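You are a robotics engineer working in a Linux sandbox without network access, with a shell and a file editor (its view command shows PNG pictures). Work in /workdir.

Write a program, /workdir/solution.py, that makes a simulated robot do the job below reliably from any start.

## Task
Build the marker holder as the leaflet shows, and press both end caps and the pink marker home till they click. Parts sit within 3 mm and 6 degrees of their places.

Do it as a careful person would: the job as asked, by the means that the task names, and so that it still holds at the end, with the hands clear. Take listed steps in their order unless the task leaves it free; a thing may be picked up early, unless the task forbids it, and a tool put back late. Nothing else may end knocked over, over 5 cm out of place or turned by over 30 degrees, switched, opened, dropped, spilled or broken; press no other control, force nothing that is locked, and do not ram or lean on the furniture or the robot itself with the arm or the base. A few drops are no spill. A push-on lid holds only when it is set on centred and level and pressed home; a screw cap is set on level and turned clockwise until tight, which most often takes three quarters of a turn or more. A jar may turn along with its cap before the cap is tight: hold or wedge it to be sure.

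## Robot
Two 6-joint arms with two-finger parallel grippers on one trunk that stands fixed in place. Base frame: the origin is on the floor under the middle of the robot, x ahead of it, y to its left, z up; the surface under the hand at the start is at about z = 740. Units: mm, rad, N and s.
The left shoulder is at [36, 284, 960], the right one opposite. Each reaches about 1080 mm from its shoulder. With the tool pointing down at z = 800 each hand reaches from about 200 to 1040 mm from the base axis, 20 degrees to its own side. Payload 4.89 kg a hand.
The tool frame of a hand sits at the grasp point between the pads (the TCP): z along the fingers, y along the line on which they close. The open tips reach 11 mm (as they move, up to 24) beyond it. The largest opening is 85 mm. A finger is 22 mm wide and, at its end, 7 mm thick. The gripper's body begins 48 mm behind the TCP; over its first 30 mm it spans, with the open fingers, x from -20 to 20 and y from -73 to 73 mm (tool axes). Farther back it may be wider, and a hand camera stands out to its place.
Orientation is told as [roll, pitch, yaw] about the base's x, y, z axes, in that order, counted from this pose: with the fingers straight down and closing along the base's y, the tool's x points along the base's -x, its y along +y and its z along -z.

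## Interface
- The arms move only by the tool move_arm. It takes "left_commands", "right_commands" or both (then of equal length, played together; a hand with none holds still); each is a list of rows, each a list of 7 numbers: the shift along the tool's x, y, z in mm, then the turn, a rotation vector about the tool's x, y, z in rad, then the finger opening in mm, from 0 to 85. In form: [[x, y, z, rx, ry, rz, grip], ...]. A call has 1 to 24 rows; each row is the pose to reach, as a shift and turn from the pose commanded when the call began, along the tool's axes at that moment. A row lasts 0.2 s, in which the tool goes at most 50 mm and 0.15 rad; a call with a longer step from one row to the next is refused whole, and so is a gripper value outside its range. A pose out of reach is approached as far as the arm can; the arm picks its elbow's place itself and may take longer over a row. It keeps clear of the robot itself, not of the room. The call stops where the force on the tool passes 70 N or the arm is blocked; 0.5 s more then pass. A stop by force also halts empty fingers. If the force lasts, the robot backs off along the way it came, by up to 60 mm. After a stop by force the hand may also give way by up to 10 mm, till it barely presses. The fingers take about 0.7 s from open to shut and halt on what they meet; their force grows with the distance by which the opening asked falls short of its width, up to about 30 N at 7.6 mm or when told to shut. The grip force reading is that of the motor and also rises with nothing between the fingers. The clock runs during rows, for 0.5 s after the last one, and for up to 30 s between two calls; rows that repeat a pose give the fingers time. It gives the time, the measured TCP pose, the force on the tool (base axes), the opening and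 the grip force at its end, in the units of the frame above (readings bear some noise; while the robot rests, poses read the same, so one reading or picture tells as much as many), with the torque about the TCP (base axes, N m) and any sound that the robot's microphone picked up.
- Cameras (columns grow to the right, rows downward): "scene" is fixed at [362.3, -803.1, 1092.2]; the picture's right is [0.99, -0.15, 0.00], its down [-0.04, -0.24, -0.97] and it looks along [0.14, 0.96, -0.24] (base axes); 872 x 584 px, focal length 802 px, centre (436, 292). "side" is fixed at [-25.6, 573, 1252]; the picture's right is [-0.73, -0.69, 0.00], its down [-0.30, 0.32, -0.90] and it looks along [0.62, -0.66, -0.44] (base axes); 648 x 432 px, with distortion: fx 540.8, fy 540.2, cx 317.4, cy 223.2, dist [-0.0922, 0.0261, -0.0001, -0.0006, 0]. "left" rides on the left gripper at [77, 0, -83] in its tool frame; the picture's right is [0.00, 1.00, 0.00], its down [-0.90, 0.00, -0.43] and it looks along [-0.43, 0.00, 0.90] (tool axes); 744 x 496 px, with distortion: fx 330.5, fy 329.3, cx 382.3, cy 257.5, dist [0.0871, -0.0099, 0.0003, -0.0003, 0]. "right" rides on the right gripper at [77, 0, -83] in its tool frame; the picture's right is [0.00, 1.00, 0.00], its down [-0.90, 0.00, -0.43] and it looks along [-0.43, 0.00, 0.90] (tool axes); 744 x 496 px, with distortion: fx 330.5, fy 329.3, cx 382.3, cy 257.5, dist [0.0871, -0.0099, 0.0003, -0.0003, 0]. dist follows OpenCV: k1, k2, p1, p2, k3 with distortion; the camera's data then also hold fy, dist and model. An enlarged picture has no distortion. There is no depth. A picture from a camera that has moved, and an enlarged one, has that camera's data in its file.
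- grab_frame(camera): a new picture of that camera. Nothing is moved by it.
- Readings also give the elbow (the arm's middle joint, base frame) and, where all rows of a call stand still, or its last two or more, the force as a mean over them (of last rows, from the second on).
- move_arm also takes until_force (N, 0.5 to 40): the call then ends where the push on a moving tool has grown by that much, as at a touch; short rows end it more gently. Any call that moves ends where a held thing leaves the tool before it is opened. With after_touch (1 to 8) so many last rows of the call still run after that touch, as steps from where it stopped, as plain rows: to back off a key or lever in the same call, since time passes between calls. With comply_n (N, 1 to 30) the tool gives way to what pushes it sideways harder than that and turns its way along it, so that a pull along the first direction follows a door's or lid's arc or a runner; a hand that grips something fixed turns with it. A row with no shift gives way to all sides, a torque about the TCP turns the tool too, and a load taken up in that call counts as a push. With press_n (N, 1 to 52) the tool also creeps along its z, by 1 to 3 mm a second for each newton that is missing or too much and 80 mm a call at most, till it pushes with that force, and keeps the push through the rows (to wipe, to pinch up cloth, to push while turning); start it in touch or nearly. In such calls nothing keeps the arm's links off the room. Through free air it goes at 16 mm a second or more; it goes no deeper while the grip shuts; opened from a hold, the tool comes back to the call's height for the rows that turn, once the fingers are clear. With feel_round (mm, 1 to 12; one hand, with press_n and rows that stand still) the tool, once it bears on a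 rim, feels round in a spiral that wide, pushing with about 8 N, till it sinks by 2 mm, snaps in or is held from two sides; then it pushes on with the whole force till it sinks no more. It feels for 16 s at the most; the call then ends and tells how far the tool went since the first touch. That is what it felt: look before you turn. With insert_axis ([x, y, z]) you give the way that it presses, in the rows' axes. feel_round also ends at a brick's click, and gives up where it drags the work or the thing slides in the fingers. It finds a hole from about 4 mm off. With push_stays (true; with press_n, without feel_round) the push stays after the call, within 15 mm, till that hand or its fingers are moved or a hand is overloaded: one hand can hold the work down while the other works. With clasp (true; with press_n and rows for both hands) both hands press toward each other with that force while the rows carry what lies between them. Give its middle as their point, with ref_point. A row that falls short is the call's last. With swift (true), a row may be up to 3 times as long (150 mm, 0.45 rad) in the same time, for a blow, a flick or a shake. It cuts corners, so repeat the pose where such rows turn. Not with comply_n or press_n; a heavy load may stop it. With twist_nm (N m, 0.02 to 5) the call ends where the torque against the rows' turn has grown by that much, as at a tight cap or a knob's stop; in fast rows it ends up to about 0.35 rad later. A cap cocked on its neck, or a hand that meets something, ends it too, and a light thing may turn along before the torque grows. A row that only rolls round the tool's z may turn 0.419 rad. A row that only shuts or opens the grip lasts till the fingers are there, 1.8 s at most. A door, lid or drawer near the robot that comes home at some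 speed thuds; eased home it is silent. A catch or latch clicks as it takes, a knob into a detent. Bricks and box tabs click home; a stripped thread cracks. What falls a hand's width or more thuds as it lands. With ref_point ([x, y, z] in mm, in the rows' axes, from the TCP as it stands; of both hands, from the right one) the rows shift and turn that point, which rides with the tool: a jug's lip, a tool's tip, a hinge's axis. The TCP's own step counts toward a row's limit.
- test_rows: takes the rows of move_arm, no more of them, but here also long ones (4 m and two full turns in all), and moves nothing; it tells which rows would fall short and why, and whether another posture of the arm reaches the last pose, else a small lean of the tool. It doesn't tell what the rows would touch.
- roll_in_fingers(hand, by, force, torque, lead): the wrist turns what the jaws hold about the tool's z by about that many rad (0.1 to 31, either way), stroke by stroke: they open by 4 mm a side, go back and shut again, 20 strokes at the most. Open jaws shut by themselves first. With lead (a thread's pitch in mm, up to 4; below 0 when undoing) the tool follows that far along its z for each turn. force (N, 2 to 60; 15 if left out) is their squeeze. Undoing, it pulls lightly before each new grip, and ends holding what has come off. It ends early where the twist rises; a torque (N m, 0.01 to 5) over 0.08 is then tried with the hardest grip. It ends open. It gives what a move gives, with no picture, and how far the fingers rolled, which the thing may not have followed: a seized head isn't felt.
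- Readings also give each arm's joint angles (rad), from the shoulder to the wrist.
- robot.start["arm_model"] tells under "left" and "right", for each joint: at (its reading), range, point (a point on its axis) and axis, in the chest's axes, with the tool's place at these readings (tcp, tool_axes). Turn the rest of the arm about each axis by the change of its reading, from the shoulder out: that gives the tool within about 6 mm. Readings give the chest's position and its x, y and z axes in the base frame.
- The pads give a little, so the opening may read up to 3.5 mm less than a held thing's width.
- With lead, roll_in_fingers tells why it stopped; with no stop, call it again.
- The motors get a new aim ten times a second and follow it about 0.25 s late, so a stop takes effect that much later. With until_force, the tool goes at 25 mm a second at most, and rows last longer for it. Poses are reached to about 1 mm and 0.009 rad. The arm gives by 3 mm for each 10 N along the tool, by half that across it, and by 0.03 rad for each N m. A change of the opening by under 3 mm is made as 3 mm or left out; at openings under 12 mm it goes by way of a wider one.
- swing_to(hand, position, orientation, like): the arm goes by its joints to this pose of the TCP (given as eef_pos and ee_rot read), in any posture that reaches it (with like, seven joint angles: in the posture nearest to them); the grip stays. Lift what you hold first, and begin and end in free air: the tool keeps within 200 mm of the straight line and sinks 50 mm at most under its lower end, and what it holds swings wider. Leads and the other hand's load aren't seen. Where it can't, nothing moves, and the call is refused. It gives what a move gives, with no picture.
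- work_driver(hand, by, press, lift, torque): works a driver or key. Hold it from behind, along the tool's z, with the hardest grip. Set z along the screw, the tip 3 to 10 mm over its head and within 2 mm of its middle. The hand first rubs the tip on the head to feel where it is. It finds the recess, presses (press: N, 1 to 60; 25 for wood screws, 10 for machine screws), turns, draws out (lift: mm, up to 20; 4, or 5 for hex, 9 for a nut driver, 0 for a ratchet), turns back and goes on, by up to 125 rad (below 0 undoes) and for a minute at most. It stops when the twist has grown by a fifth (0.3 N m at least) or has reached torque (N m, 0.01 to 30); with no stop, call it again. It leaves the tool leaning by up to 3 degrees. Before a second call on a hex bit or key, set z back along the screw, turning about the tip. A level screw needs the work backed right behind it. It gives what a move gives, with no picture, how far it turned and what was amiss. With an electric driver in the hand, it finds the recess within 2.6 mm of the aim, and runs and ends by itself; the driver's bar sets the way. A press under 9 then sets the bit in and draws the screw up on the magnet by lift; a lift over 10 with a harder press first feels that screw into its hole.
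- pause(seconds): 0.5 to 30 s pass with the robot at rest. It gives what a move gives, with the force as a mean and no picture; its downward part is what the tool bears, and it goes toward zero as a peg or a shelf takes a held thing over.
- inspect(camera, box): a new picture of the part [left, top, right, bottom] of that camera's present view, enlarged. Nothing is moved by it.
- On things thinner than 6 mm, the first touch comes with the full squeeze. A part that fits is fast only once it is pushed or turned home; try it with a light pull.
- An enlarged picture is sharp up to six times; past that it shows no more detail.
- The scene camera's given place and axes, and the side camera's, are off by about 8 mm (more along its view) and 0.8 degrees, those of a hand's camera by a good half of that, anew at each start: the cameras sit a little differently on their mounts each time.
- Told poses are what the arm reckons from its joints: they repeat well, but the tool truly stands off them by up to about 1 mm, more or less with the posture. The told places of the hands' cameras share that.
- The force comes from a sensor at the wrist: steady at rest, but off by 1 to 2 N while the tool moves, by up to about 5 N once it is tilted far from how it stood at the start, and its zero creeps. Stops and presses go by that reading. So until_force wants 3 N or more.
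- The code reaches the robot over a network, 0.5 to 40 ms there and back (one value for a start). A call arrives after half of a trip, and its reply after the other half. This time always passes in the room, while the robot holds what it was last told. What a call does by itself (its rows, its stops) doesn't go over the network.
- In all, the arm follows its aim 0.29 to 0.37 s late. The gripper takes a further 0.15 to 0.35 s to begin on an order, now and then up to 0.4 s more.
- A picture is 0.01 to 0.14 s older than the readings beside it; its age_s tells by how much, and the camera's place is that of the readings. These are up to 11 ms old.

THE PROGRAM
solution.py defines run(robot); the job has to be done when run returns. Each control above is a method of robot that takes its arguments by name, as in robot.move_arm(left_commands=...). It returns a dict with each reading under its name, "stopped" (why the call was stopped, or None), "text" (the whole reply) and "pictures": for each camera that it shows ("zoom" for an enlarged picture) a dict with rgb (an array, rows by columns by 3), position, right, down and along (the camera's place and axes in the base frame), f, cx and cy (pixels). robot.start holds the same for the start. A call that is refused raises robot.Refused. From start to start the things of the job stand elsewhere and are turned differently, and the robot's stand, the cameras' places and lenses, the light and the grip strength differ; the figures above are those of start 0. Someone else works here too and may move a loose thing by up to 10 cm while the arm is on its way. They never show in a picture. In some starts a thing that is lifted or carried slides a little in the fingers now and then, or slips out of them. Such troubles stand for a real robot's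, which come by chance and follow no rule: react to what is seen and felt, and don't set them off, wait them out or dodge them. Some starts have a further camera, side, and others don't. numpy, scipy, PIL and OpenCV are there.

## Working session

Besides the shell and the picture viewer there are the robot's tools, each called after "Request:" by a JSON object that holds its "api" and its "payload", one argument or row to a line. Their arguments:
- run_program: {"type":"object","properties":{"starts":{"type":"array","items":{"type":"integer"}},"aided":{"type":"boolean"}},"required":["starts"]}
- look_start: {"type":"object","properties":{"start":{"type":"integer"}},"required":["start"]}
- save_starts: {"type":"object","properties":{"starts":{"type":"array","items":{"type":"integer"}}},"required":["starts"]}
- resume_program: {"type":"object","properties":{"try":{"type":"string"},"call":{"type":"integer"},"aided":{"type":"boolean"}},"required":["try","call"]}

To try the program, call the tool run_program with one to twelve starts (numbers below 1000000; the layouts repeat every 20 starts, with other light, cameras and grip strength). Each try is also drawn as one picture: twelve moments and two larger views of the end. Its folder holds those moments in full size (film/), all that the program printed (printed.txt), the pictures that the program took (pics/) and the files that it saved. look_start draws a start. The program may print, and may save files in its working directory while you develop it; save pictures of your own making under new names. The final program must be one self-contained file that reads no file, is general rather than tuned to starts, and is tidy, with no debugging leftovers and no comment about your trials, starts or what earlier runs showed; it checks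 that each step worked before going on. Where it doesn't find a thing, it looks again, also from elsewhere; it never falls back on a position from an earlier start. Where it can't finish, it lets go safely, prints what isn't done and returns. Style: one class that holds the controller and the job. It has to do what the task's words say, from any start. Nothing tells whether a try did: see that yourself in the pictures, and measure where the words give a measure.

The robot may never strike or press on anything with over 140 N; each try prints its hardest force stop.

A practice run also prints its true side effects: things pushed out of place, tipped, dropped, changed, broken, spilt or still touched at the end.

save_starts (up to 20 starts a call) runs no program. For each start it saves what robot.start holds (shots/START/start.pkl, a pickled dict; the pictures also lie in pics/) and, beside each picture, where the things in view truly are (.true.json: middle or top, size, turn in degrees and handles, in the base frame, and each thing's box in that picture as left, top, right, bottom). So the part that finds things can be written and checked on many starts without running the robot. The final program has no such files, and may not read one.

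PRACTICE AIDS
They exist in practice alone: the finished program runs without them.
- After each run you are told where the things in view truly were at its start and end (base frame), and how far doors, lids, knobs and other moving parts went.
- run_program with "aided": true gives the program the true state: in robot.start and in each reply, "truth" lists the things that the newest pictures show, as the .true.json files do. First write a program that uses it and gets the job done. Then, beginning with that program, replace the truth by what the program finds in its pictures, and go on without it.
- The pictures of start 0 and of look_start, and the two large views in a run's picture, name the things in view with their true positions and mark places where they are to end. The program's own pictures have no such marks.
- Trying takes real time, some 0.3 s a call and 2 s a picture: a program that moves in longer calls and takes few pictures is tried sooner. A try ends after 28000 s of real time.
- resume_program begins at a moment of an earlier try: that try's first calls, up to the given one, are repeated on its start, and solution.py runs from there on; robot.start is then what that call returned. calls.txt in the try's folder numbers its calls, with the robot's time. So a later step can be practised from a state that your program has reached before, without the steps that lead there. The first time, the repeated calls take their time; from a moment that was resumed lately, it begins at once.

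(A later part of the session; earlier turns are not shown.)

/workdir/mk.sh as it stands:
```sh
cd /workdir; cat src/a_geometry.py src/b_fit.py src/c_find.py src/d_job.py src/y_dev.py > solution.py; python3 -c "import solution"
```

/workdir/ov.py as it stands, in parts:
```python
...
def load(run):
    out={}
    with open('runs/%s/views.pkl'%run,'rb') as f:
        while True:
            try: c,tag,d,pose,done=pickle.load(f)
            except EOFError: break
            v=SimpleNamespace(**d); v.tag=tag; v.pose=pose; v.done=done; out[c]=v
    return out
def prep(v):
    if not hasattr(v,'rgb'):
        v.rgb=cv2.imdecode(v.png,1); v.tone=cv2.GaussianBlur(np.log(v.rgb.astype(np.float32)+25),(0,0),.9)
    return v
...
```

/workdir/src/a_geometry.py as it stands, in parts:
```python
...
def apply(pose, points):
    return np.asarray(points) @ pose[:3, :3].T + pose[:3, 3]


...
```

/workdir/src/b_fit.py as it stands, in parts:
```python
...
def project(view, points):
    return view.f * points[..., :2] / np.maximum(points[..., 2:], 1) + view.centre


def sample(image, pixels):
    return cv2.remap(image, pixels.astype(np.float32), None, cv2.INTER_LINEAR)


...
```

```bash
cd /workdir; sed -n 1,370p src/d_job.py
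```

```text
# ---------------------------------------------------------------- the job

class MarkerHolderJob:
    """The controller and the job. A RuntimeError means that an attempt has to be given up."""

    def __init__(self, robot):
        self.robot = robot
        self.state = dict(robot.start)
        self.optics = {hand: robot.start['pictures'][hand] for hand in HANDS}
        self.opening = dict.fromkeys(HANDS, FULLY_OPEN)
        self.bias = {hand: np.zeros(3) for hand in HANDS}
        self.lens = {}
        self.hand = None
        self.held = None
        self.sounds = ''
        self.things = []
        self.leaflets = []
        self.wood = np.zeros((0, 3))
        self.spots = []
        self.lost = []
        self.disturbed = False
        self.brought = False
        self.done = []

    # ---- moving

    def tool(self):
        rotation = Rotation.from_euler('xyz', self.state[self.hand + '_ee_rot']).as_matrix() @ DOWN
        return frame(rotation, self.state[self.hand + '_eef_pos'] + self.bias[self.hand])

    def width(self):
        return self.state[self.hand + '_gripper_width']

    def push(self):
        return self.state[self.hand + '_wrist_force'][2]

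    def commands(self, origin, poses):
        steps = [inv(origin) @ pose for pose in poses]
        rows = [[*s[:3, 3], *rotvec(s[:3, :3]), self.opening[self.hand]] for s in steps]
        return {self.hand + '_commands': np.array(rows).tolist()}

    def move(self, *goals, step=35., rest=1, **options):
        """Goes straight from goal to goal. Gives the reason why it was stopped, or None."""
        origin = last = self.tool()
        path = []
        for goal in goals:
            way, spin = goal[:3, 3] - last[:3, 3], rotvec(last[:3, :3].T @ goal[:3, :3])
            count = int(max(1, np.ceil(norm(way) / step - .2), np.ceil(norm(spin) / .12)))
            path += [frame(last[:3, :3] @ turn(spin * k / count), last[:3, 3] + way * k / count)
                     for k in range(1, count + 1)]
            last = goal
        path += [last] * rest
        for first in range(0, len(path), 24):
            poses = path[first:first + 24]
            reply = self.robot.move_arm(**self.commands(origin, poses), **options)
            self.state.update(reply)
            self.sounds += ' '.join(line for line in reply['text'].splitlines() if line.startswith('heard'))
            if reply['stopped']:
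                self.note('  stopped', reply['stopped'][:90], self.tool()[:3, 3])  # DEV
                if self.held is not None and 'left the tool' in reply['stopped']:
                    raise RuntimeError('the %s has slipped out of the fingers' % self.held.kind)
                return reply['stopped']
            origin = poses[-1]
        return None

    def raise_by(self, height, **options):
        return self.move(shift(z=height) @ self.tool(), **options)

    def grip(self, opening):
        self.opening[self.hand] = min(opening, FULLY_OPEN)
        self.move(self.tool(), rest=2)

    def settle(self, position):
        """The arm's aim moves in whole millimetres: creeps to the step that is nearest to position."""
        for _ in range(6):
            error = position - self.tool()[:3, 3]
            creep = np.where(np.abs(error) > 1.4, error, .5 * np.sign(error) * (np.abs(error) > [.6, .6, .9]))
            if not creep.any():
                break
            self.move(shift(*creep) @ self.tool())

    def in_reach(self, *poses):
        if max(stretch(self.hand, pose) for pose in poses) > 812:
            return False
        start = self.tool()
        middle = pointing((start[:3, 3] + poses[0][:3, 3]) / 2, (heading(start) + heading(poses[0])) / 2)
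        try:
            text = self.robot.test_rows(**self.commands(start, [middle, *poses]))['text']
        except self.robot.Refused:
            return True
        return text.partition('fall short: row')[2].partition('(')[0].strip() in ('', '1')

    # ---- keeping clear

    @property
    def holder(self):
        for thing in self.things:
            if thing.kind == 'holder':
                return thing
        raise RuntimeError('the holder has not been found')

    def cloud(self, thing):
        """Points on a thing; the holder's include the parts on it."""
        pose = self.tool() @ thing.grasp if thing is self.held else thing.pose
        pieces = [(thing.kind, pose)]
        if thing.kind == 'holder':
            pieces += [(kind, pose @ shift(x, 0, PARTS[kind].seat)) for kind, x in self.done]
        return np.vstack([apply(place, PARTS[kind].outline) for kind, place in pieces])

    def obstacles(self, but=None):
        """Points on everything that stands on the table."""
        standing = [thing for thing in self.things if thing is not but and thing is not self.held]
        return np.vstack([self.wood] + self.leaflets + [self.cloud(thing) for thing in standing])

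    def clearance(self, hand, tool, points, opening=None):
        """The room between the points and the wrist, the hand and what it holds."""
        boxes = hand_boxes(self.opening[hand] if opening is None else opening)
        if opening is None and self.held is not None:
            outline = apply(self.held.grasp, PARTS[self.held.kind].outline)
            boxes = np.vstack([boxes, np.r_[(outline.max(0) + outline.min(0)) / 2, np.ptp(outline, axis=0) / 2]])
        local = apply(inv(tool), points)
        local = local[(np.abs(local - [20, 0, -60]) < [150, 140, 230]).all(1)]
        wrist = norm(points[:, None] - wrist_joints(hand, tool)[0], axis=2) - 65
        return min(gap(boxes, local).min(initial=50.), wrist.min(initial=50.))

    def lifted(self, tool, level):
        """The tool pose raised to level, or as near to it as the arm reaches."""
        for z in np.arange(level, tool[2, 3], -10):
            if stretch(self.hand, at_height(tool, z)) < 800:
                return at_height(tool, z)
        return tool

    def routes(self, goal):
        """Ways up, across and down to goal that keep clear of everything, the lowest first."""
        start, points, tight = self.tool(), self.obstacles(), []
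        level = max(start[2, 3], goal[2, 3])
        if apart(start, goal) > 150:
            level = max(level, TABLE + 170 + (0 if self.held is None else PARTS[self.held.kind].grip))
        inward = np.array([60, 420 * HANDS[self.hand], 0]) - (start[:3, 3] + goal[:3, 3]) / 2 * [1, 1, 0]
        for rise, detour in product((0, 30, 60, 100, 150, 210, 280), (0, 80, 160, -80)):
            a, b = self.lifted(start, level + rise), self.lifted(goal, level + rise)
            way = [pointing(a[:3, 3] * (1 - k) + b[:3, 3] * k + detour * (1 - abs(2 * k - 1)) * inward / norm(inward),
                            heading(a) * (1 - k) + heading(b) * k, leaning(a) * (1 - k) + leaning(b) * k)
                   for k in np.linspace(0, 1, 25)]
            rooms = [self.clearance(self.hand, pose, points) for pose in way]
            if min(rooms) >= min(25, max(min(rooms[0], rooms[-1]) - 2, 14)):
                yield way[::6] + [goal]
            elif min(rooms) > 5:
                tight.append((min(rooms), way[::6] + [goal]))
        yield from (way for _, way in sorted(tight, key=lambda option: -option[0]))

    def travel(self, goal, **options):
        way = next((way for way in islice(self.routes(goal), 12) if self.in_reach(*way)), None)
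        if way is None:
            raise RuntimeError('there is no clear way for the %s hand' % self.hand)
        way = [pose for pose, before in zip(way, [self.tool()] + way)
               if pose is goal or norm(pose[:3, 3] - before[:3, 3]) > 1 or norm(pose[:3, :3] - before[:3, :3]) > .05]
        stopped = self.move(*way, **options)
        if stopped or norm(self.tool()[:3, 3] - goal[:3, 3]) > 8:
            raise RuntimeError('the %s hand did not get through: %s' % (self.hand, stopped))

    def park(self):
        rest = pointing((380, 520 * HANDS[self.hand], TABLE + 340))
        if norm(self.tool()[:3, 3] - rest[:3, 3]) > 20:
            self.travel(rest)

    def engage(self, hand):
        """Makes this the working hand, with the other one out of its way."""
        if self.hand != hand:
            self.hand = next(other for other in HANDS if other != hand)
            self.park()
            self.hand = hand

    # ---- looking

    def look(self, box=None):
        """A view of this part of the working hand's picture, or of all of it."""
        box = box or (0, 0, *self.optics[self.hand]['rgb'].shape[1::-1])
        reply = self.robot.inspect(camera=self.hand, box=[int(value) for value in box])
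        self.last_truth = reply.get('truth')  # DEV
        picture = reply['pictures']['zoom']
        axes = Rotation.from_matrix(np.transpose([picture[name] for name in ('right', 'down', 'along')])).as_matrix()
        told, lens = frame(axes, picture['position']), self.lens.get(self.hand, np.eye(4))
        tool = told @ inv(MOUNT)
        self.bias[self.hand] = tool[:3, 3] - self.state[self.hand + '_eef_pos']
        return SimpleNamespace(rgb=picture['rgb'], f=picture['f'], centre=np.array([picture['cx'], picture['cy']]) - .5,
                               tone=cv2.GaussianBlur(np.log(picture['rgb'].astype(np.float32) + 25), (0, 0), .9),
                               told=told, camera=told @ lens, tool=tool, mount=MOUNT @ lens,
                               boxes=hand_boxes(self.width())[4:])

    def look_at(self, cloud, margin):
        """An enlarged view that takes in these points with a margin in mm."""
        optics = self.optics[self.hand]
        points = apply(inv(self.tool() @ MOUNT @ self.lens.get(self.hand, np.eye(4))), cloud)
        slopes = np.clip(points[:, :2] / np.maximum(points[:, 2:], 20), -1.5, 1.5)
        square = (slopes ** 2).sum(1)[:, None]
        pixels = slopes * (1 + optics['dist'][0] * square + optics['dist'][1] * square ** 2) * optics['f']
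        size = np.array(optics['rgb'].shape[1::-1])
        share = (np.ptp(pixels, axis=0) + 2 * margin * optics['f'] / np.median(points[:, 2])) / size
        half = size / 2 * np.clip(share.max(), .17, 1)
        middle = np.clip((pixels.min(0) + pixels.max(0)) / 2 + [optics['cx'], optics['cy']], half, size - half)
        return self.look((*(middle - half), *(middle + half)))

    def viewpoint(self, target, distance, turns, aim=(0, -.25)):
        """A free tool pose, of one of these (yaw, lean), from which the camera sees target in about this direction."""
        points = self.obstacles()
        aims = sorted(product((0, .25, -.25, .5, -.5), (-.25, -.1, -.4, .05)),
                      key=lambda ray: np.hypot(abs(ray[0]) - aim[0], ray[1] - aim[1]))
        for yaw, lean in turns:
            turned = pointing((0, 0, 0), yaw, lean)
            tools = (shift(*target - apply(turned @ MOUNT, distance * np.r_[ray, 1] / norm(np.r_[ray, 1]))) @ turned
                     for ray in aims)
            free = (tool for tool in tools
                    if stretch(self.hand, tool) < 800 and self.clearance(self.hand, tool, points) > 25)
            for tool in islice(free, 5):
                if self.in_reach(tool):
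                    return tool
        return None

    def go_and_see(self, target, distance, yaw, lean=0., aim=(0, -.25)):
        turns = [(yaw, lean), (yaw / 2, lean), (0, .25), (0, -.25), (-.6 * HANDS[self.hand], .5), (0, .5)]
        for farther in (0, 70, 140):
            tool = self.viewpoint(target, distance + farther, turns, aim)
            if tool is not None:
                return self.travel(tool)
        raise RuntimeError('the %s hand finds no place to look from' % self.hand)

    def shape_of(self, kind):
        return assembly_shape(self.done) if kind == 'holder' else PARTS[kind].shape

    def forget(self, thing):
        self.things = [other for other in self.things if other is not thing]
        self.lost, self.disturbed = [middle_of(thing.kind, thing.pose)], True

    def locate(self, views, kind, guesses, reach):
        """Fits a thing to the views: more freely with an uncalibrated camera, or where it may lie propped up."""
        if self.hand not in self.lens:
            return locate(views, self.shape_of(kind), [shift(z=z) @ pose for pose in guesses for z in (-7, 0, 7)], reach, 4)
        fits = [locate(views, self.shape_of(kind), guesses, reach)]
        if kind == 'marker' and not stands(guesses[0]) and fits[0][0] < .7:
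            fits.append(locate(views, self.shape_of(kind), guesses, reach, 10, .1))
        return max(fits, key=lambda result: result[0])

    def measure(self, thing, reach, earlier=()):
        """Brings a resting thing's pose up to date from a new view, which it gives, and from earlier ones."""
        view = self.look_at(self.cloud(thing), reach + 4)
        turns = (0.,) if PARTS[thing.kind].round and abs(thing.pose[2, 2]) > .7 else (-.04, 0., .04)
        guesses = [frame(turn([0, 0, angle]) @ thing.pose[:3, :3], thing.pose[:3, 3]) for angle in turns]
        match, pose = self.locate([view, *earlier], thing.kind, guesses, reach)
        self.note('measure', thing.kind, pose[:3, 3], pose[:3, 3] - thing.pose[:3, 3], match, view=view, pose=pose)  # DEV
        if match < MATCH:
            self.forget(thing)
            raise RuntimeError('the %s is not where it was' % thing.kind)
        thing.pose = pose
        return view

    def calibrate(self):
        """Finds how the camera sits on the hand, from views of the holder at several turns and leans."""
        self.grip(FULLY_OPEN)
        holder, views, poses = self.holder, [], []
        for yaw, lean, distance in ((0, .3, 280), (-1.1, 0, 280), (0, -.25, 300), (1.1, 0, 280), (0, 0, 350),
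                                    (-.6, .25, 280), (.6, .25, 280), (-.5, .5, 300), (.5, .5, 300)):
            tool = self.viewpoint(apply(holder.pose, [0, 0, 45]), distance, [(yaw, lean)]) if len(views) < 5 else None
            if tool is not None:
                self.travel(tool)
                views.append(self.measure(holder, 20))
                poses.append(holder.pose)
        if len(views) < 3:
            raise RuntimeError('the %s hand cannot see the holder from enough sides' % self.hand)
        middle = np.mean([pose[:3, 3] for pose in poses], 0)

        def place(x, i):
            return inv(shift(*x[10 + 3 * i:13 + 3 * i]) @ views[i].told @ nudge(x[4:10])) @ upright(x[:3], x[3])

        prior = np.r_[middle[:2], TABLE, heading(poses[-1]), np.zeros(6 + 3 * len(views))]
        x = np.r_[middle, prior[3:10], np.ravel([middle - pose[:3, 3] for pose in poses])]
        for slack, reaches in ((4.5, (1.5, .7)), (.75, (1.5, .7)), (.15, (1, .6, .5))):
            sigma = np.r_[10, 10, 1, .05, [4] * 3, [.008] * 3, [slack] * 3 * len(views)]
            x, match = fit(views, self.shape_of('holder'), place, prior, sigma, x, reaches)
        self.note('calibrate', self.hand, x[:4], x[4:7], x[7:10] * 1000, np.abs(x[10:]).max(), match)  # DEV
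        if match.min() < MATCH or np.abs(x[10:]).max() > 1:
            raise RuntimeError('the views of the holder disagree')
        self.lens[self.hand] = nudge(x[4:10])
        holder.pose = upright(x[:3], x[3])

    def check_held(self):
        """Measures how the held part sits in the fingers. Gives the view."""
        thing, spec = self.held, PARTS[self.held.kind]
        if self.width() < spec.width - 4:
            raise RuntimeError('the %s is no longer in the fingers' % thing.kind)
        view = self.look_at(self.cloud(thing), 10)
        to_camera, pivot, slides = inv(view.mount), shift(z=TIP - 6), np.arange(-6, 10, .5)
        ranked = best_start(view, spec.shape, [to_camera @ thing.grasp], slides[:, None] * to_camera[:3, 2])

        def grasp(x):
            return pivot @ nudge(x) @ inv(pivot) @ thing.grasp

        sigma = [.01, .3, 2, .001, .001, .001] if spec.height < 40 and spec.round else [.5, .3, 2, .003, .01, .005]
        fits = [fit([view], spec.shape, lambda x, _: to_camera @ grasp(x), [0, 0, slide, 0, 0, 0], sigma,
                    reaches=(1.2, .7, .5)) for slide in [0] + [slides[where] for _, _, where in ranked]]
        x, match = max(fits, key=lambda result: result[1][0] - .01 * abs(result[0][2]))
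        thing.grasp = grasp(x)
        self.note('in hand', thing.kind, x[:3], x[3:] * 1000, match, self.width(), self.true_grasp(view, thing), view=view, pose=view.tool @ thing.grasp)  # DEV
        return view

    # ---- searching

    def missing(self):
        wanted = ['holder'] + [kind for kind, _ in STEPS[len(self.done):]]
        return [kind for kind in PARTS if wanted.count(kind) > sum(thing.kind == kind for thing in self.things)]

    def lookouts(self):
        """Poses, higher than any leaflet, from which the working hand's camera sees the table between them."""
        shoulder = np.array([60, 420 * HANDS[self.hand], TABLE + 320])
        for x, y, lean in ((330, 170, -.1), (330, -170, -.1), (530, -170, 0), (530, 170, 0), (730, 170, .2), (730, -170, .2)):
            spot = np.array([x, y * HANDS[self.hand], TABLE + 320])
            tools = (pointing(spot + share * (shoulder - spot), 0, lean) for share in np.arange(0, 1, .03))
            yield next(tool for tool in tools if stretch(self.hand, tool) < 785)

    def attitudes(self, kind, view, pixel):
        """For each way in which a part may rest with its colour patch at this pixel: its poses at all turns."""
        spec = PARTS[kind]
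        spot = on_level(view, pixel, TABLE + spec.patch)
        on_wood = kind != 'holder' and (norm(self.wood[:, :2] - spot[:2], axis=1) < 16).sum() > 1
        rolls = np.pi / 2 * np.arange(spec.attitudes if self.disturbed else 1)
        for floor, roll in product((TABLE + BOARD, TABLE)[not on_wood:], rolls):
            if roll == np.pi / 2:
                yaws = np.arange(0, 2 * np.pi, 5 / max(spec.length, spec.height))
            else:
                yaws = [0.] if spec.round else np.arange(-np.pi / 2, np.pi / 2, 5 / spec.length)
            poses = [resting(kind, yaw, roll, floor) for yaw in yaws]
            middles = [apply(pose, [0, 0, spec.patch]) for pose in poses]
            yield [shift(*on_level(view, pixel, middle[2]) - middle) @ pose for pose, middle in zip(poses, middles)]

    def recognise(self, kind, view, pixel, earlier=()):
        """Takes a closer look at a patch of a view. Gives the thing that is there, or None."""
        attitudes, reach = list(self.attitudes(kind, view, pixel)), 12 if PARTS[kind].height > 100 else 7
        cloud = np.vstack([apply(pose, PARTS[kind].outline[::3]) for poses in attitudes for pose in poses[::4]])
        close = self.look_at(cloud, reach + 4)
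        results = [self.locate([close, *earlier], kind, poses, reach) for poses in attitudes]
        match, pose = max(results, key=lambda result: result[0])
        dark = dark_share(close, apply(pose, PARTS[kind].outline))
        self.note('recognise' if match > .35 else 'rejected', kind, pose[:3, 3], 'up', pose[2, 2], np.array([r[0] for r in results]), 'dark', dark, self.true_place(kind, pose), view=close, pose=pose)  # DEV
        if match < MATCH or (kind == 'cap' and dark < .75) or (kind == 'spring' and dark > .75):
            return None
        return SimpleNamespace(kind=kind, pose=pose, sure=len(attitudes) == 1 or bool(earlier))

    def examine(self, thing):
        """Settles from two sides how a part rests."""
        kind, patch = thing.kind, apply(thing.pose, [0, 0, PARTS[thing.kind].patch])
        middle, distance = middle_of(kind, thing.pose), 190 + PARTS[kind].height / 2
        self.go_and_see(middle, distance, 0., aim=(.5, -.25))
        first = self.look_at(self.cloud(thing), 20)
        self.go_and_see(middle, distance, 0., aim=(0, .05))
        found = self.recognise(kind, first, project(first, apply(inv(first.camera), patch)), [first])
        if found is None:
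            self.forget(thing)
            raise RuntimeError('the %s is not where it was' % kind)
        thing.pose, thing.sure = found.pose, True

    def scan(self, view):
        """Looks for the missing things in a wide view. The parts are only sought once the camera is calibrated."""
        area = work_area(view, self.leaflets)
        if area.sum() < 5000:
            return
        masks = colour_masks(view, area)
        self.note('scan', self.missing(), view.tool[:3, 3], view=view)  # DEV
        if self.hand in self.lens:
            pixels = np.argwhere(cv2.erode((masks['wood'] & area).astype(np.uint8), np.ones((5, 5), np.uint8)))[::9, ::-1]
            points = on_level(view, pixels, TABLE + 2 * BOARD)
```

```bash
cd /workdir; sed -n 371,720p src/d_job.py
```

```text
            points = points[norm(points[:, :2] - view.camera[:2, 3], axis=1) < 330]
            points[:, :2] = 8 * np.round(points[:, :2] / 8)
            self.wood = np.unique(np.vstack([self.wood, points]).round(), axis=0)
        for kind in self.missing():
            if kind != 'holder' and ('holder' in self.missing() or self.hand not in self.lens):
                return
            known = cv2.dilate(covered(view, map(self.cloud, self.things)).astype(np.uint8), np.ones((7, 7), np.uint8))
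            for pixel in patches(view, masks[kind] & area & (known == 0), kind)[:6]:
                found = self.recognise(kind, view, pixel) if kind in self.missing() else None
                if found is not None and all(apart(found.pose, thing.pose) > 10 for thing in self.things):
                    self.things.append(found)
                    self.spots.append(found.pose[:2, 3])

    def survey(self):
        """Maps the leaflets from pairs of views, and looks out for the holder."""
        self.engage('left')
        points = np.zeros((0, 3))
        for tool in self.lookouts():
            if not self.in_reach(tool):
                continue
            self.travel(tool)
            first = self.look()
            self.move(shift(y=20) @ tool)
            second = self.look()
            points = np.vstack([points, raised_points(first, second)])
            self.leaflets = leaflets(points)
            self.note('stereo', len(points), [cloud[[0, 29], :2].round().tolist() for cloud in self.leaflets], view=first)  # DEV
            self.scan(second)

    def search(self, kind):
        """Looks for what is missing: where a thing was lost, then all over the table; for this kind with both hands."""
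        for hand in [self.hand] + [other for other in HANDS if other != self.hand and self.held is None]:
            self.engage(hand)
            if self.held is None:
                self.opening[hand] = FULLY_OPEN
            if hand not in self.lens and 'holder' not in self.missing():
                self.calibrate()
            near = [self.viewpoint(np.r_[place[:2], TABLE], 400, [(0, 0), (0, .25)]) for place in self.lost]
            far = sorted(self.lookouts(), key=lambda tool: sum(norm(tool[:3, 3] - place) for place in self.lost))
            for tool in near + far:
                if tool is not None and self.in_reach(tool):
                    self.travel(tool)
                    self.scan(self.look())
                    if not self.missing() or (kind == 'holder' and kind not in self.missing()):
                        return
            if any(thing.kind == kind for thing in self.things):
                return
        self.disturbed = True
        raise RuntimeError('the %s cannot be found' % kind)

    # ---- planning

    def awkwardness(self, hand, tool, points, opening, lift):
        """A cost for having the hand at this pose and lifting it from there; infinite where it cannot be done."""
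        need = max(stretch(hand, shift(z=z) @ tool) for z in (0, lift))
        if need > 808:
            return np.inf
        points = points[norm(points[:, :2] - tool[:2, 3], axis=1) < 480]
        room = min(self.clearance(hand, shift(z=z) @ tool, points, opening) for z in (0, 30, 60))
        crossing = max(-HANDS[hand] * tool[1, 3] - .5 * tool[0, 3], 0) / 40
        cost = .3 * abs(heading(tool)) + max(need - 740, 0) / 25 + max(20 - room, 0) ** 2 / 60 + crossing
        return cost if room > 2 else np.inf

    def ranked_yaws(self, hand, kind, pose, points, lift, lean, final_lean=None):
        """Ranks the hand's yaws for holding a part at pose. Gives (cost, yaw) pairs."""
        ranked = []
        for yaw in grasp_yaws(kind, pose):
            tool = grasp_pose(kind, pose, yaw, lean, final_lean)
            ranked.append((self.awkwardness(hand, tool, points, min(span(kind, pose, tool) + 20, FULLY_OPEN), lift), yaw))
        return sorted(option for option in ranked if option[0] < np.inf)

    def fitting_yaws(self, hand, kind, x, lean):
        lowest = max(PARTS[kind].seat, RELEASE)
        goal, points = self.holder.pose @ shift(x, 0, lowest), self.obstacles()
        points = points[(points[:, 2] > goal[2, 3] + PARTS[kind].grip) & (norm(points[:, :2] - goal[:2, 3], axis=1) > 10)]
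        return goal, self.ranked_yaws(hand, kind, goal, points, HOVER - lowest, lean)

    def plan(self, thing, x):
        """Engages the hand that best takes a standing part to x on the holder. Gives its yaw and lean, or None."""
        kind, points, options = thing.kind, self.obstacles(thing), {hand: [] for hand in HANDS}
        for hand, lean in product(HANDS, (0, .12, -.12, .24, -.24, .36, -.36, .48)):
            extra = 8 * abs(lean) + .5 * (hand != self.hand) + .7 * (hand not in self.lens)
            if len(options[hand]) < 8 or min(options[hand])[0] > extra:
                goal, fits = self.fitting_yaws(hand, kind, x, lean)
                takes = self.ranked_yaws(hand, kind, thing.pose, points, 110, lean)
                options[hand] += [(a + b + extra, lean, take, put) for a, take in takes[::2] for b, put in fits[:1]]
        for hand in sorted(filter(options.get, HANDS), key=lambda hand: min(options[hand])):
            self.engage(hand)
            for cost, lean, take, put in sorted(options[hand])[:12]:
                tools = grasp_pose(kind, thing.pose, take, lean), grasp_pose(kind, goal, put, lean)
                if all(self.in_reach(shift(z=80) @ tool, tool) for tool in tools):
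                    self.note('plan', kind, hand, lean, take, put, cost)  # DEV
                    return take, lean
        return None

    def plan_rearranging(self, thing):
        """Engages a hand that can turn a fallen part up, else one that can move the part. Gives yaw and leans."""
        kind, points, options = thing.kind, self.obstacles(thing), []
        if not stands(thing.pose) and PARTS[kind].length > FULLY_OPEN - 4:
            raise RuntimeError('the %s is too long to be turned over' % kind)
        poses = [thing.pose]
        if kind == 'spring' and not stands(thing.pose):
            poses.append(thing.pose @ frame(DOWN, (0, 0, PARTS[kind].height)))
        leans = [(lean, None) for lean in (0, .25, -.25, .5, -.5)] + TURNING_LEANS * int(not stands(thing.pose))
        for hand, (index, pose), (lean, final) in product(HANDS, enumerate(poses), leans):
            for cost, yaw in self.ranked_yaws(hand, kind, pose, points, 60, lean, final):
                axis = pointing((0, 0, 0), yaw, lean)[:3, :3].T @ pose[:3, 2]
                if final is None or pointing((0, 0, 0), 0, final)[2, :3] @ axis > pose[2, 2] + .5:
                    cost += 6 + 3 * abs(lean) if final is None else 0
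                    options.append((cost + 2 * (hand != self.hand), hand, index, yaw, lean, final))
        for cost, hand, index, yaw, lean, final in sorted(options, key=lambda option: option[0])[:16]:
            self.engage(hand)
            tool = grasp_pose(kind, poses[index], yaw, lean, final)
            if self.in_reach(shift(z=60) @ tool, tool):
                thing.pose = poses[index]
                self.note('rearrange', kind, hand, yaw, lean, final, cost)  # DEV
                return yaw, lean, final
        raise RuntimeError('no hand can take the %s' % kind)

    # ---- handling the parts

    def pick(self, thing, yaw, lean, final_lean=None):
        kind, spec = thing.kind, PARTS[thing.kind]

        def tool():
            nearest = min(grasp_yaws(kind, thing.pose), key=lambda option: abs(option - yaw))
            return grasp_pose(kind, thing.pose, nearest, lean, final_lean)

        if self.hand not in self.lens:
            self.calibrate()
        width = span(kind, thing.pose, tool())
        self.opening[self.hand] = min(width + 20, FULLY_OPEN)
        self.go_and_see(middle_of(kind, thing.pose), 270, yaw, np.clip(lean, -.25, .25), aim=(.5, -.4))
        views = [self.measure(thing, 10)]
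        self.travel(shift(z=45) @ tool())
        views.append(self.measure(thing, 4, views))
        if self.move(tool(), step=8, until_force=8):
            raise RuntimeError('the hand met something on its way to the %s' % kind)
        self.measure(thing, 3, views)
        self.settle(tool()[:3, 3])
        self.grip(0)
        if abs(self.width() - width) > 2.5:
            raise RuntimeError('the fingers did not close on the %s' % kind)
        thing.grasp = inv(self.tool()) @ thing.pose
        thing.grasp[1, 3] -= middle_of(kind, thing.grasp)[1]
        thing.tries, self.held = 0, thing
        self.check_held()
        self.raise_by(40, step=10)

    def resting_lean(self, near):
        """The lean, close to near, at which the held part's axis is upright or level."""
        lean = np.arctan2(-self.held.grasp[0, 2], -self.held.grasp[2, 2])
        return lean + np.pi / 2 * np.round((near - lean) / (np.pi / 2))

    def put_down(self, lean):
        """Sets the held part down, at about this lean, on a free spot near the middle of the work."""
        thing, spec, points = self.held, PARTS[self.held.kind], self.obstacles()
        self.check_held()
        lean, opening = self.resting_lean(lean), min(self.width() + 20, FULLY_OPEN)
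        spots = np.unique(np.round([(a + b) / 40 for a, b in product(self.spots, repeat=2)]) * 20, axis=0)
        room = norm(spots[:, None] - points[points[:, 2] < TABLE + 140, :2], axis=2).min(1)
        costs = np.maximum(110 - room, 0) / 15 + np.abs(spots - [520, 0]) @ [.004, .008]
        options = []
        for index, yaw in product(np.argsort(costs)[:10], np.arange(-1.6, 1.7, .4)):
            tool = pointing((0, 0, 0), yaw, lean)
            pose = tool @ thing.grasp
            outline = apply(pose, spec.outline)
            tool[:3, 3] = np.r_[spots[index] - middle_of(thing.kind, pose)[:2], TABLE + .7 - outline[:, 2].min()]
            cost = costs[index] + self.awkwardness(self.hand, tool, points, opening, 60) + 2 * pose[0, 2]
            if cost < np.inf and self.clearance(self.hand, tool, points) > 8:
                options.append((cost, tool))
        tools = (tool for _, tool in sorted(options, key=lambda option: option[0])[:20])
        tool = next((tool for tool in tools if self.in_reach(shift(z=60) @ tool, tool)), None)
        if tool is None:
            raise RuntimeError('there is no place to set the %s down' % thing.kind)
        self.travel(shift(z=40) @ tool)
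        self.check_held()
        self.move(shift(z=12) @ pointing(tool[:3, 3], heading(tool), self.resting_lean(lean)), step=10)
        self.raise_by(-20, step=1, rest=0, until_force=3.5)
        thing.pose, thing.sure, self.held = self.tool() @ thing.grasp, False, None
        self.note('put down', thing.kind, thing.pose[:3, 3], thing.pose[:3, 2], self.tool()[:3, 3] - tool[:3, 3])  # DEV
        self.disturbed = True
        self.grip(self.width() + 4)
        self.grip(opening)
        self.raise_by(60, step=10)

    def fitting_pose(self, x, height, yaw):
        """The tool pose that holds the held part upright at x on the holder with its foot at height."""
        grasp = self.held.grasp
        if not PARTS[self.held.kind].round:
            yaw = heading(self.holder.pose) + np.pi * np.round((yaw - heading(self.holder.pose)) / np.pi)
            yaw -= np.arctan(grasp[0, 1] / grasp[1, 1])
        tool = pointing((0, 0, 0), yaw, self.resting_lean(0))
        tool[:3, 3] = apply(self.holder.pose, [x, 0, height]) - tool[:3, :3] @ grasp[:3, 3]
        return tool

    def line_up(self, x):
        """Brings the held part right over its place, from views of both."""
        kind, points = self.held.kind, self.obstacles()
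        yaws = (yaw for _, yaw in self.fitting_yaws(self.hand, kind, x, self.resting_lean(0))[1])
        yaw = next((yaw for yaw in yaws if self.in_reach(*(self.fitting_pose(x, z, yaw) for z in (HOVER, RELEASE)))), None)
        if yaw is None:
            raise RuntimeError('the %s hand cannot bring the %s to the holder' % (self.hand, kind))
        above = self.fitting_pose(x, HOVER, yaw)
        asides = (shift(*above[:2, :2] @ side) @ above for side in ((-45, 0), (-20, 45), (-20, -45), (0, 50), (0, -50)))
        self.travel(next((tool for tool in asides
                          if self.clearance(self.hand, tool, points) > 15 and self.in_reach(tool)), above))
        self.check_held()
        self.measure(self.holder, 8)
        self.move(self.fitting_pose(x, HOVER, yaw), self.fitting_pose(x, PARTS[kind].entry + 12, yaw), step=15)
        view = self.check_held()
        position = apply(self.holder.pose, [x, 0, PARTS[kind].entry + 3]) - view.tool[:3, :3] @ self.held.grasp[:3, 3]
        self.move(frame(self.tool()[:3, :3], position), step=4)
        self.settle(position)
        self.note('lined up', self.tool()[:3, 3] - position, stretch(self.hand, self.tool()))  # DEV

    def foot_height(self):
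        return (self.tool() @ self.held.grasp)[2, 3] - self.holder.pose[2, 3]

    def press(self):
        """Pushes down, step by step, until a click is heard, and eases off again."""
        self.sounds, rest = '', self.push()
        for _ in range(10):
            if 'snap' in self.sounds or self.push() - rest > 35:
                break
            self.raise_by(-3, step=1)
        self.note('press', self.sounds, self.push() - rest)  # DEV
        self.raise_by(max(self.push() - rest - 3, 0) * .3, step=2)

    def insert(self):
        """Lowers the held part to its seat, feeling along the fingers' pads where it is held up, and lets it go."""
        kind, spec, start = self.held.kind, PARTS[self.held.kind], self.tool()
        for offset, force in ((None, 7), (0, 10), (1.2, 7), (-1.2, 7), (2.4, 7), (-2.4, 7)):
            if offset is not None:
                self.raise_by(3, step=2)
                self.settle(at_height(start @ shift(offset), self.tool()[2, 3])[:3, 3])
            self.raise_by(max(spec.seat - 5, RELEASE) - self.foot_height(), step=1.5, rest=0, until_force=force)
            self.note('lower', offset, self.foot_height(), self.state[self.hand + '_wrist_force'])  # DEV
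            if self.foot_height() < max(spec.seat, RELEASE) + 5.5:
                break
        else:
            raise RuntimeError('the %s does not go on' % kind)
        if spec.snaps:
            self.press()
        self.things, self.held = [thing for thing in self.things if thing is not self.held], None
        self.grip(spec.width + 12)
        self.raise_by(max(TABLE + 185 - self.tool()[2, 3], 50), step=20)

    def sits(self, kind, x):
        """Looks whether the part is in its place on the holder."""
        spec = PARTS[kind]
        self.opening[self.hand] = FULLY_OPEN
        self.go_and_see(apply(self.holder.pose, [x, 0, spec.seat + spec.height / 2]), 250, heading(self.tool()), aim=(0, .05))
        self.measure(self.holder, 8)
        view = self.look_at(apply(self.holder.pose @ shift(x, 0, spec.seat), spec.outline), 10)
        pose = inv(view.camera) @ self.holder.pose
        offset, match = fit([view], assembly_shape(self.done + [(kind, x)], last_only=True), lambda x, _: pose @ shift(*x),
                            np.zeros(3), [.2, .2, 1], reaches=(1.5, .7, .5))
        self.note('sits', kind, offset, match, view=view, pose=self.holder.pose @ shift(*offset) @ shift(x, 0, spec.seat))  # DEV
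        return match[0] > MATCH and norm(offset) < 2.5

    def press_with_fingertips(self, kind, x):
        self.opening[self.hand] = 0
        top = apply(self.holder.pose, [x, 0, PARTS[kind].seat + PARTS[kind].height])
        tools = (pointing(top + [0, 0, TIP + 8], yaw) for yaw in (0, .8, -.8, 1.5, -1.5))
        tool = max(tools, key=lambda tool: stretch(self.hand, tool) < 805)
        self.travel(shift(z=25) @ tool)
        self.move(tool, step=10)
        self.raise_by(-12, step=1, rest=0, until_force=4)
        self.press()
        self.raise_by(40, step=20)

    def recover(self):
        """After a setback: notes a part that has gone from the fingers, and lifts the hand clear."""
        self.state.update(self.robot.pause(seconds=2))
        if self.held is not None and self.width() < PARTS[self.held.kind].width - 4:
            thing, self.held = self.held, None
            thing.pose = self.tool() @ thing.grasp
            self.forget(thing)
        if self.held is None and self.opening[self.hand] == 0:
            self.grip(self.width() + 16)
        grip = 0 if self.held is None else PARTS[self.held.kind].grip
        self.move(self.lifted(self.tool(), TABLE + HOVER + TIP + grip), step=10)

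    def take(self, kind, x):
        """Picks up a standing part of this kind for x; or brings one nearer to that, and holds nothing."""
        if self.missing():
            self.search(kind)
        thing = min((thing for thing in self.things if thing.kind == kind),
                    key=lambda thing: apart(thing.pose, self.holder.pose))
        if not thing.sure:
            self.examine(thing)
        plan = self.plan(thing, x) if stands(thing.pose) else None
        if plan is not None:
            self.pick(thing, *plan)
        else:
            yaw, lean, final_lean = self.plan_rearranging(thing)
            self.pick(thing, yaw, lean, final_lean)
            self.put_down(lean if final_lean is None else final_lean)

    def advance(self, kind, x):
        """Does the next thing towards having this part in its place. Tells whether it is there."""
        if 'holder' in self.missing():
            self.search('holder')
        elif self.hand not in self.lens:
            self.calibrate()
        elif self.held is not None and (self.held.tries > 1 or self.held.grasp[2, 2] > -.85):
            self.put_down(leaning(self.tool()))
        elif self.held is not None:
            self.held.tries, self.brought, self.sounds = self.held.tries + 1, True, ''
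            self.line_up(x)
            self.insert()
        elif self.brought and self.sits(kind, x):
            if PARTS[kind].snaps and 'snap' not in self.sounds:
                self.press_with_fingertips(kind, x)
            return True
        else:
            self.brought = False
            self.take(kind, x)
        return False

    def do_step(self, kind, x):
        self.brought = False
        for _ in range(24):
            try:
                if self.advance(kind, x):
                    self.done.append((kind, x))
                    return True
            except (RuntimeError, self.robot.Refused) as trouble:
                print('Trying again:', trouble)
                self.note('FAIL', trouble, self.tool()[:3, 3])  # DEV
                self.recover()
                self.all_truth(kind)  # DEV
        return False

    def run(self):
        self.survey()
        for kind, x in STEPS:
            if not self.do_step(kind, x):
                break
        self.park()
        self.note('END', len(self.done))  # DEV
```

```bash
cd /workdir; python3 ov.py 014_start0 /tmp/o.png 4 400 21 41 42 43 50 51 52 59 60 61 68 69; ls start0 start0/pics; sh mk.sh
```

```text
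start0:
pics

start0/pics:
000_left.json
000_left.png
000_right.json
000_right.png
000_scene.json
000_scene.png
000_side.json
000_side.png
```

View /tmp/o.png

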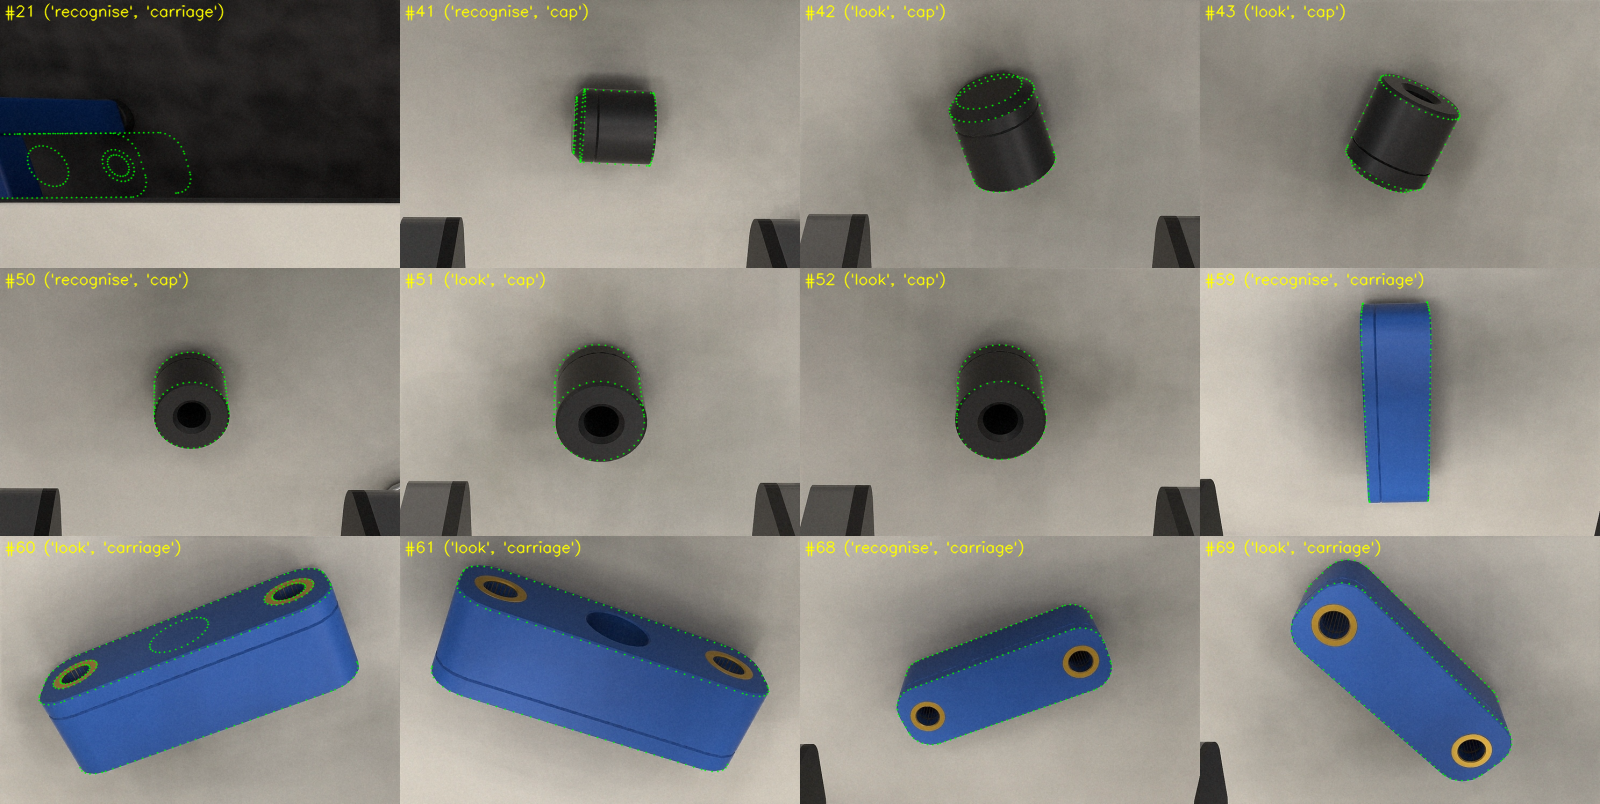

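View /workdir/start0/pics/000_scene.png

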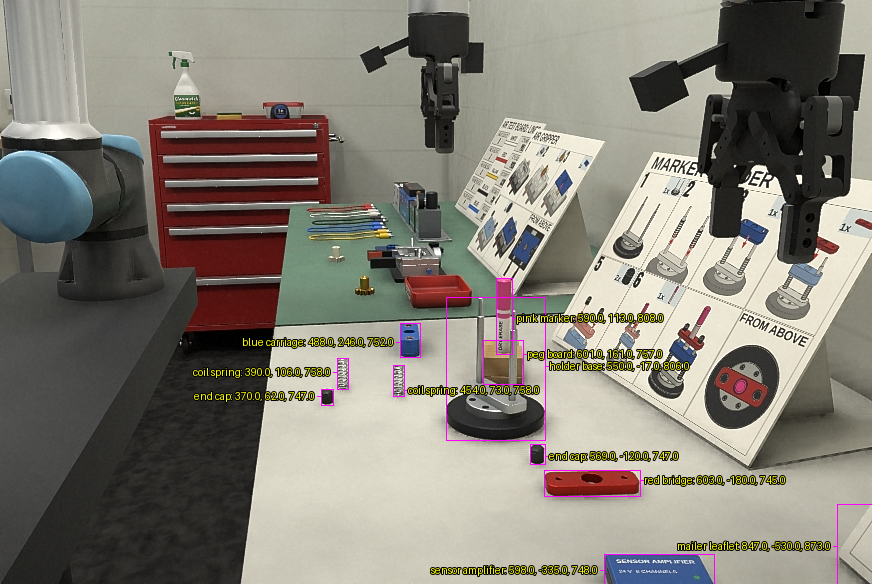

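```bash
cd /workdir; cat ov.py; cat mk.sh; cat sub.py
```

```text
"""python3 ov.py RUN out cols width idx... : overlays of logged views"""
import sys,pickle,cv2,numpy as np
src=open('src/a_geometry.py').read()+open('src/b_fit.py').read()
exec(src)
def load(run):
    out={}
    with open('runs/%s/views.pkl'%run,'rb') as f:
        while True:
            try: c,tag,d,pose,done=pickle.load(f)
            except EOFError: break
            v=SimpleNamespace(**d); v.tag=tag; v.pose=pose; v.done=done; out[c]=v
    return out
def prep(v):
    if not hasattr(v,'rgb'):
        v.rgb=cv2.imdecode(v.png,1); v.tone=cv2.GaussianBlur(np.log(v.rgb.astype(np.float32)+25),(0,0),.9)
    return v
def overlay(v,shape=None,pose=None,col=(0,255,0),img=None):
    prep(v)
    if img is None: img=np.ascontiguousarray(v.rgb.copy())
    pose=v.pose if pose is None else pose
    if pose is None: return img
    if shape is None: shape=assembly_shape(v.done) if v.tag[1]=='holder' else PARTS[v.tag[1]].shape
    P=inv(v.camera)@pose
    e=visible_edges(v,shape,P)
    for p in project(v,apply(P,e[:,:3])): cv2.circle(img,(int(p[0]*8),int(p[1]*8)),8,col,-1,cv2.LINE_AA,3)
    return img
def sheet(imgs,out,cols,width,labels=None):
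    ims=[]
    for i,im in enumerate(imgs):
        im=cv2.resize(im,(width,int(width*im.shape[0]/im.shape[1])),interpolation=cv2.INTER_AREA)
        if labels: cv2.putText(im,str(labels[i]),(4,16),0,.5,(255,255,0),1,cv2.LINE_AA)
        ims.append(im)
    h=max(i.shape[0] for i in ims); rows=-(-len(ims)//cols)
    S=np.zeros((rows*h,cols*width,3),np.uint8)
    for i,im in enumerate(ims): S[i//cols*h:i//cols*h+im.shape[0],i%cols*width:(i%cols+1)*width]=im
    cv2.imwrite(out,S[...,::-1])
if __name__=='__main__':
    V=load(sys.argv[1]); idx=[int(a) for a in sys.argv[5:]]
    sheet([overlay(V[abs(i)]) if i>0 else prep(V[-i]).rgb for i in idx],sys.argv[2],int(sys.argv[3]),int(sys.argv[4]),['#%d %s'%(abs(i),V[abs(i)].tag) for i in idx])
cd /workdir; cat src/a_geometry.py src/b_fit.py src/c_find.py src/d_job.py src/y_dev.py > solution.py; python3 -c "import solution"
def sub(f,*pairs):
    s=open(f).read()
    for a,b in zip(pairs[::2],pairs[1::2]):
        if isinstance(a,tuple):
            i=s.index(a[0]); j=s.index(a[1],i) if a[1] else len(s); s=s[:i]+b+s[j:]
        else:
            assert s.count(a)==1,(s.count(a),a); s=s.replace(a,b)
    open(f,'w').write(s)
```

```bash
cd /workdir; cat > t3.py <<'E'
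import sys; sys.argv=['x']
exec(open('ov.py').read().split("if __name__")[0])
V=load('014_start0')
def prof(v,pts):  # pts [n,m,3] -> mean grey over m
    prep(v); px=project(v,apply(inv(v.camera)@v.pose,pts)); return sample(v.rgb.astype(np.float32).mean(2),px).mean(1)
# carriage: find which long side faces the camera
for i in (22,59,60,61,68,69):
    v=V[i]; eye=(inv(v.pose)@v.camera)[:3,3]; y=13*np.sign(eye[1]); zs=np.arange(-1,25,.2)
    p=prof(v,np.array([[(x,y,z) for x in np.arange(-25,25)] for z in zs]))
    d=p-cv2.blur(p[:,None],(1,15))[:,0]; k=np.argsort(d)[:4]; print('carr',i,eye.round(),zs[k].round(1),d[k].round(1))
for i in (24,30,41,42,43,50,51):
    v=V[i]; eye=(inv(v.pose)@v.camera)[:3,3]; a=np.arctan2(eye[1],eye[0])+np.linspace(-.6,.6,30); zs=np.arange(0,14,.1)
    p=prof(v,np.array([np.c_[6.96*np.cos(a),6.96*np.sin(a),z+0*a] for z in zs]))
    d=p-cv2.blur(p[:,None],(1,21))[:,0]; k=np.argsort(d)[:4]; print('cap',i,eye.round(),zs[k].round(1),d[k].round(1))
for i in (50,51,52):
    v=V[i]; a=np.linspace(0,6.28,60); rs=np.arange(1,7.5,.2)
    p=prof(v,np.array([np.c_[r*np.cos(a),r*np.sin(a),0*a] for r in rs])); print(dict(zip(rs.round(1).tolist(),p.round().tolist())))
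E
python3 t3.py; python3 ov.py 014_start0 /tmp/o.png 3 500 -22 -24 -29 -41 -50 -59
```

```text
carr 22 [-102.  216.  406.] [ 1.   0.8  1.2 23.2] [-22.3 -21.3 -16.8 -15.4]
carr 59 [-95. 177.  14.] [24.  19.  19.4 19.2] [-33.4 -22.2 -21.  -19.6]
carr 60 [-27. 149.  87.] [ 0.4 19.2 18.8 19. ] [-23.5 -21.3 -20.5 -17.7]
carr 61 [-32. 148. -60.] [23.6 19.2 18.8 19. ] [-32.5 -23.3 -22.8 -20.4]
carr 68 [ -31.   89. -165.] [23.4 23.2 23.6 23. ] [-14.4 -13.5 -10.3  -9.3]
carr 69 [  60.   51. -137.] [22.4 22.2 22.6 22. ] [-12.6 -11.3  -9.7  -8.2]
cap 24 [-107.  103.  406.] [0.9 1.  0.8 1.1] [-14.7 -14.5 -13.  -12.9]
cap 30 [-304.  -55.  408.] [0.9 1.  0.8 1.1] [-33.8 -32.  -31.5 -26.4]
cap 41 [-91. 176.  22.] [ 0.4  0.5  0.6 11.1] [-36.8 -32.2 -28.6 -25.1]
cap 42 [-19. 148.  84.] [0.7 0.8 0.9 0.6] [-35.5 -30.9 -26.4 -23.3]
cap 43 [-28. 159. -41.] [10.8 10.7 10.6  0.1] [-28.9 -24.1 -23.3 -11.3]
cap 50 [ -92.    6. -170.] [13.2 13.1 10.8 10.7] [-11.1 -10.9 -10.6 -10.4]
cap 51 [ -24.   75. -141.] [12.6 10.7 12.7 10.8] [-5.4 -5.2 -4.9 -4.9]
{1.0: 3.0, 1.2: 3.0, 1.4: 4.0, 1.6: 3.0, 1.8: 4.0, 2.0: 3.0, 2.2: 3.0, 2.4: 12.0, 2.6: 17.0, 2.8: 20.0, 3.0: 24.0, 3.2: 29.0, 3.4: 27.0, 3.6: 46.0, 3.8: 48.0, 4.0: 48.0, 4.2: 48.0, 4.4: 49.0, 4.6: 49.0, 4.8: 48.0, 5.0: 48.0, 5.2: 48.0, 5.4: 48.0, 5.6: 48.0, 5.8: 48.0, 6.0: 48.0, 6.2: 48.0, 6.4: 49.0, 6.6: 45.0, 6.8: 48.0, 7.0: 93.0, 7.2: 106.0, 7.4: 107.0}
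{1.0: 2.0, 1.2: 3.0, 1.4: 3.0, 1.6: 3.0, 1.8: 4.0, 2.0: 4.0, 2.2: 4.0, 2.4: 13.0, 2.6: 16.0, 2.8: 20.0, 3.0: 26.0, 3.2: 35.0, 3.4: 40.0, 3.6: 43.0, 3.8: 46.0, 4.0: 52.0, 4.2: 51.0, 4.4: 51.0, 4.6: 51.0, 4.8: 52.0, 5.0: 52.0, 5.2: 51.0, 5.4: 52.0, 5.6: 52.0, 5.8: 51.0, 6.0: 51.0, 6.2: 51.0, 6.4: 50.0, 6.6: 49.0, 6.8: 74.0, 7.0: 82.0, 7.2: 90.0, 7.4: 112.0}
{1.0: 3.0, 1.2: 3.0, 1.4: 3.0, 1.6: 3.0, 1.8: 3.0, 2.0: 3.0, 2.2: 11.0, 2.4: 15.0, 2.6: 18.0, 2.8: 20.0, 3.0: 21.0, 3.2: 24.0, 3.4: 29.0, 3.6: 36.0, 3.8: 44.0, 4.0: 44.0, 4.2: 44.0, 4.4: 44.0, 4.6: 43.0, 4.8: 43.0, 5.0: 44.0, 5.2: 44.0, 5.4: 45.0, 5.6: 44.0, 5.8: 44.0, 6.0: 44.0, 6.2: 44.0, 6.4: 45.0, 6.6: 48.0, 6.8: 74.0, 7.0: 85.0, 7.2: 94.0, 7.4: 100.0}
```

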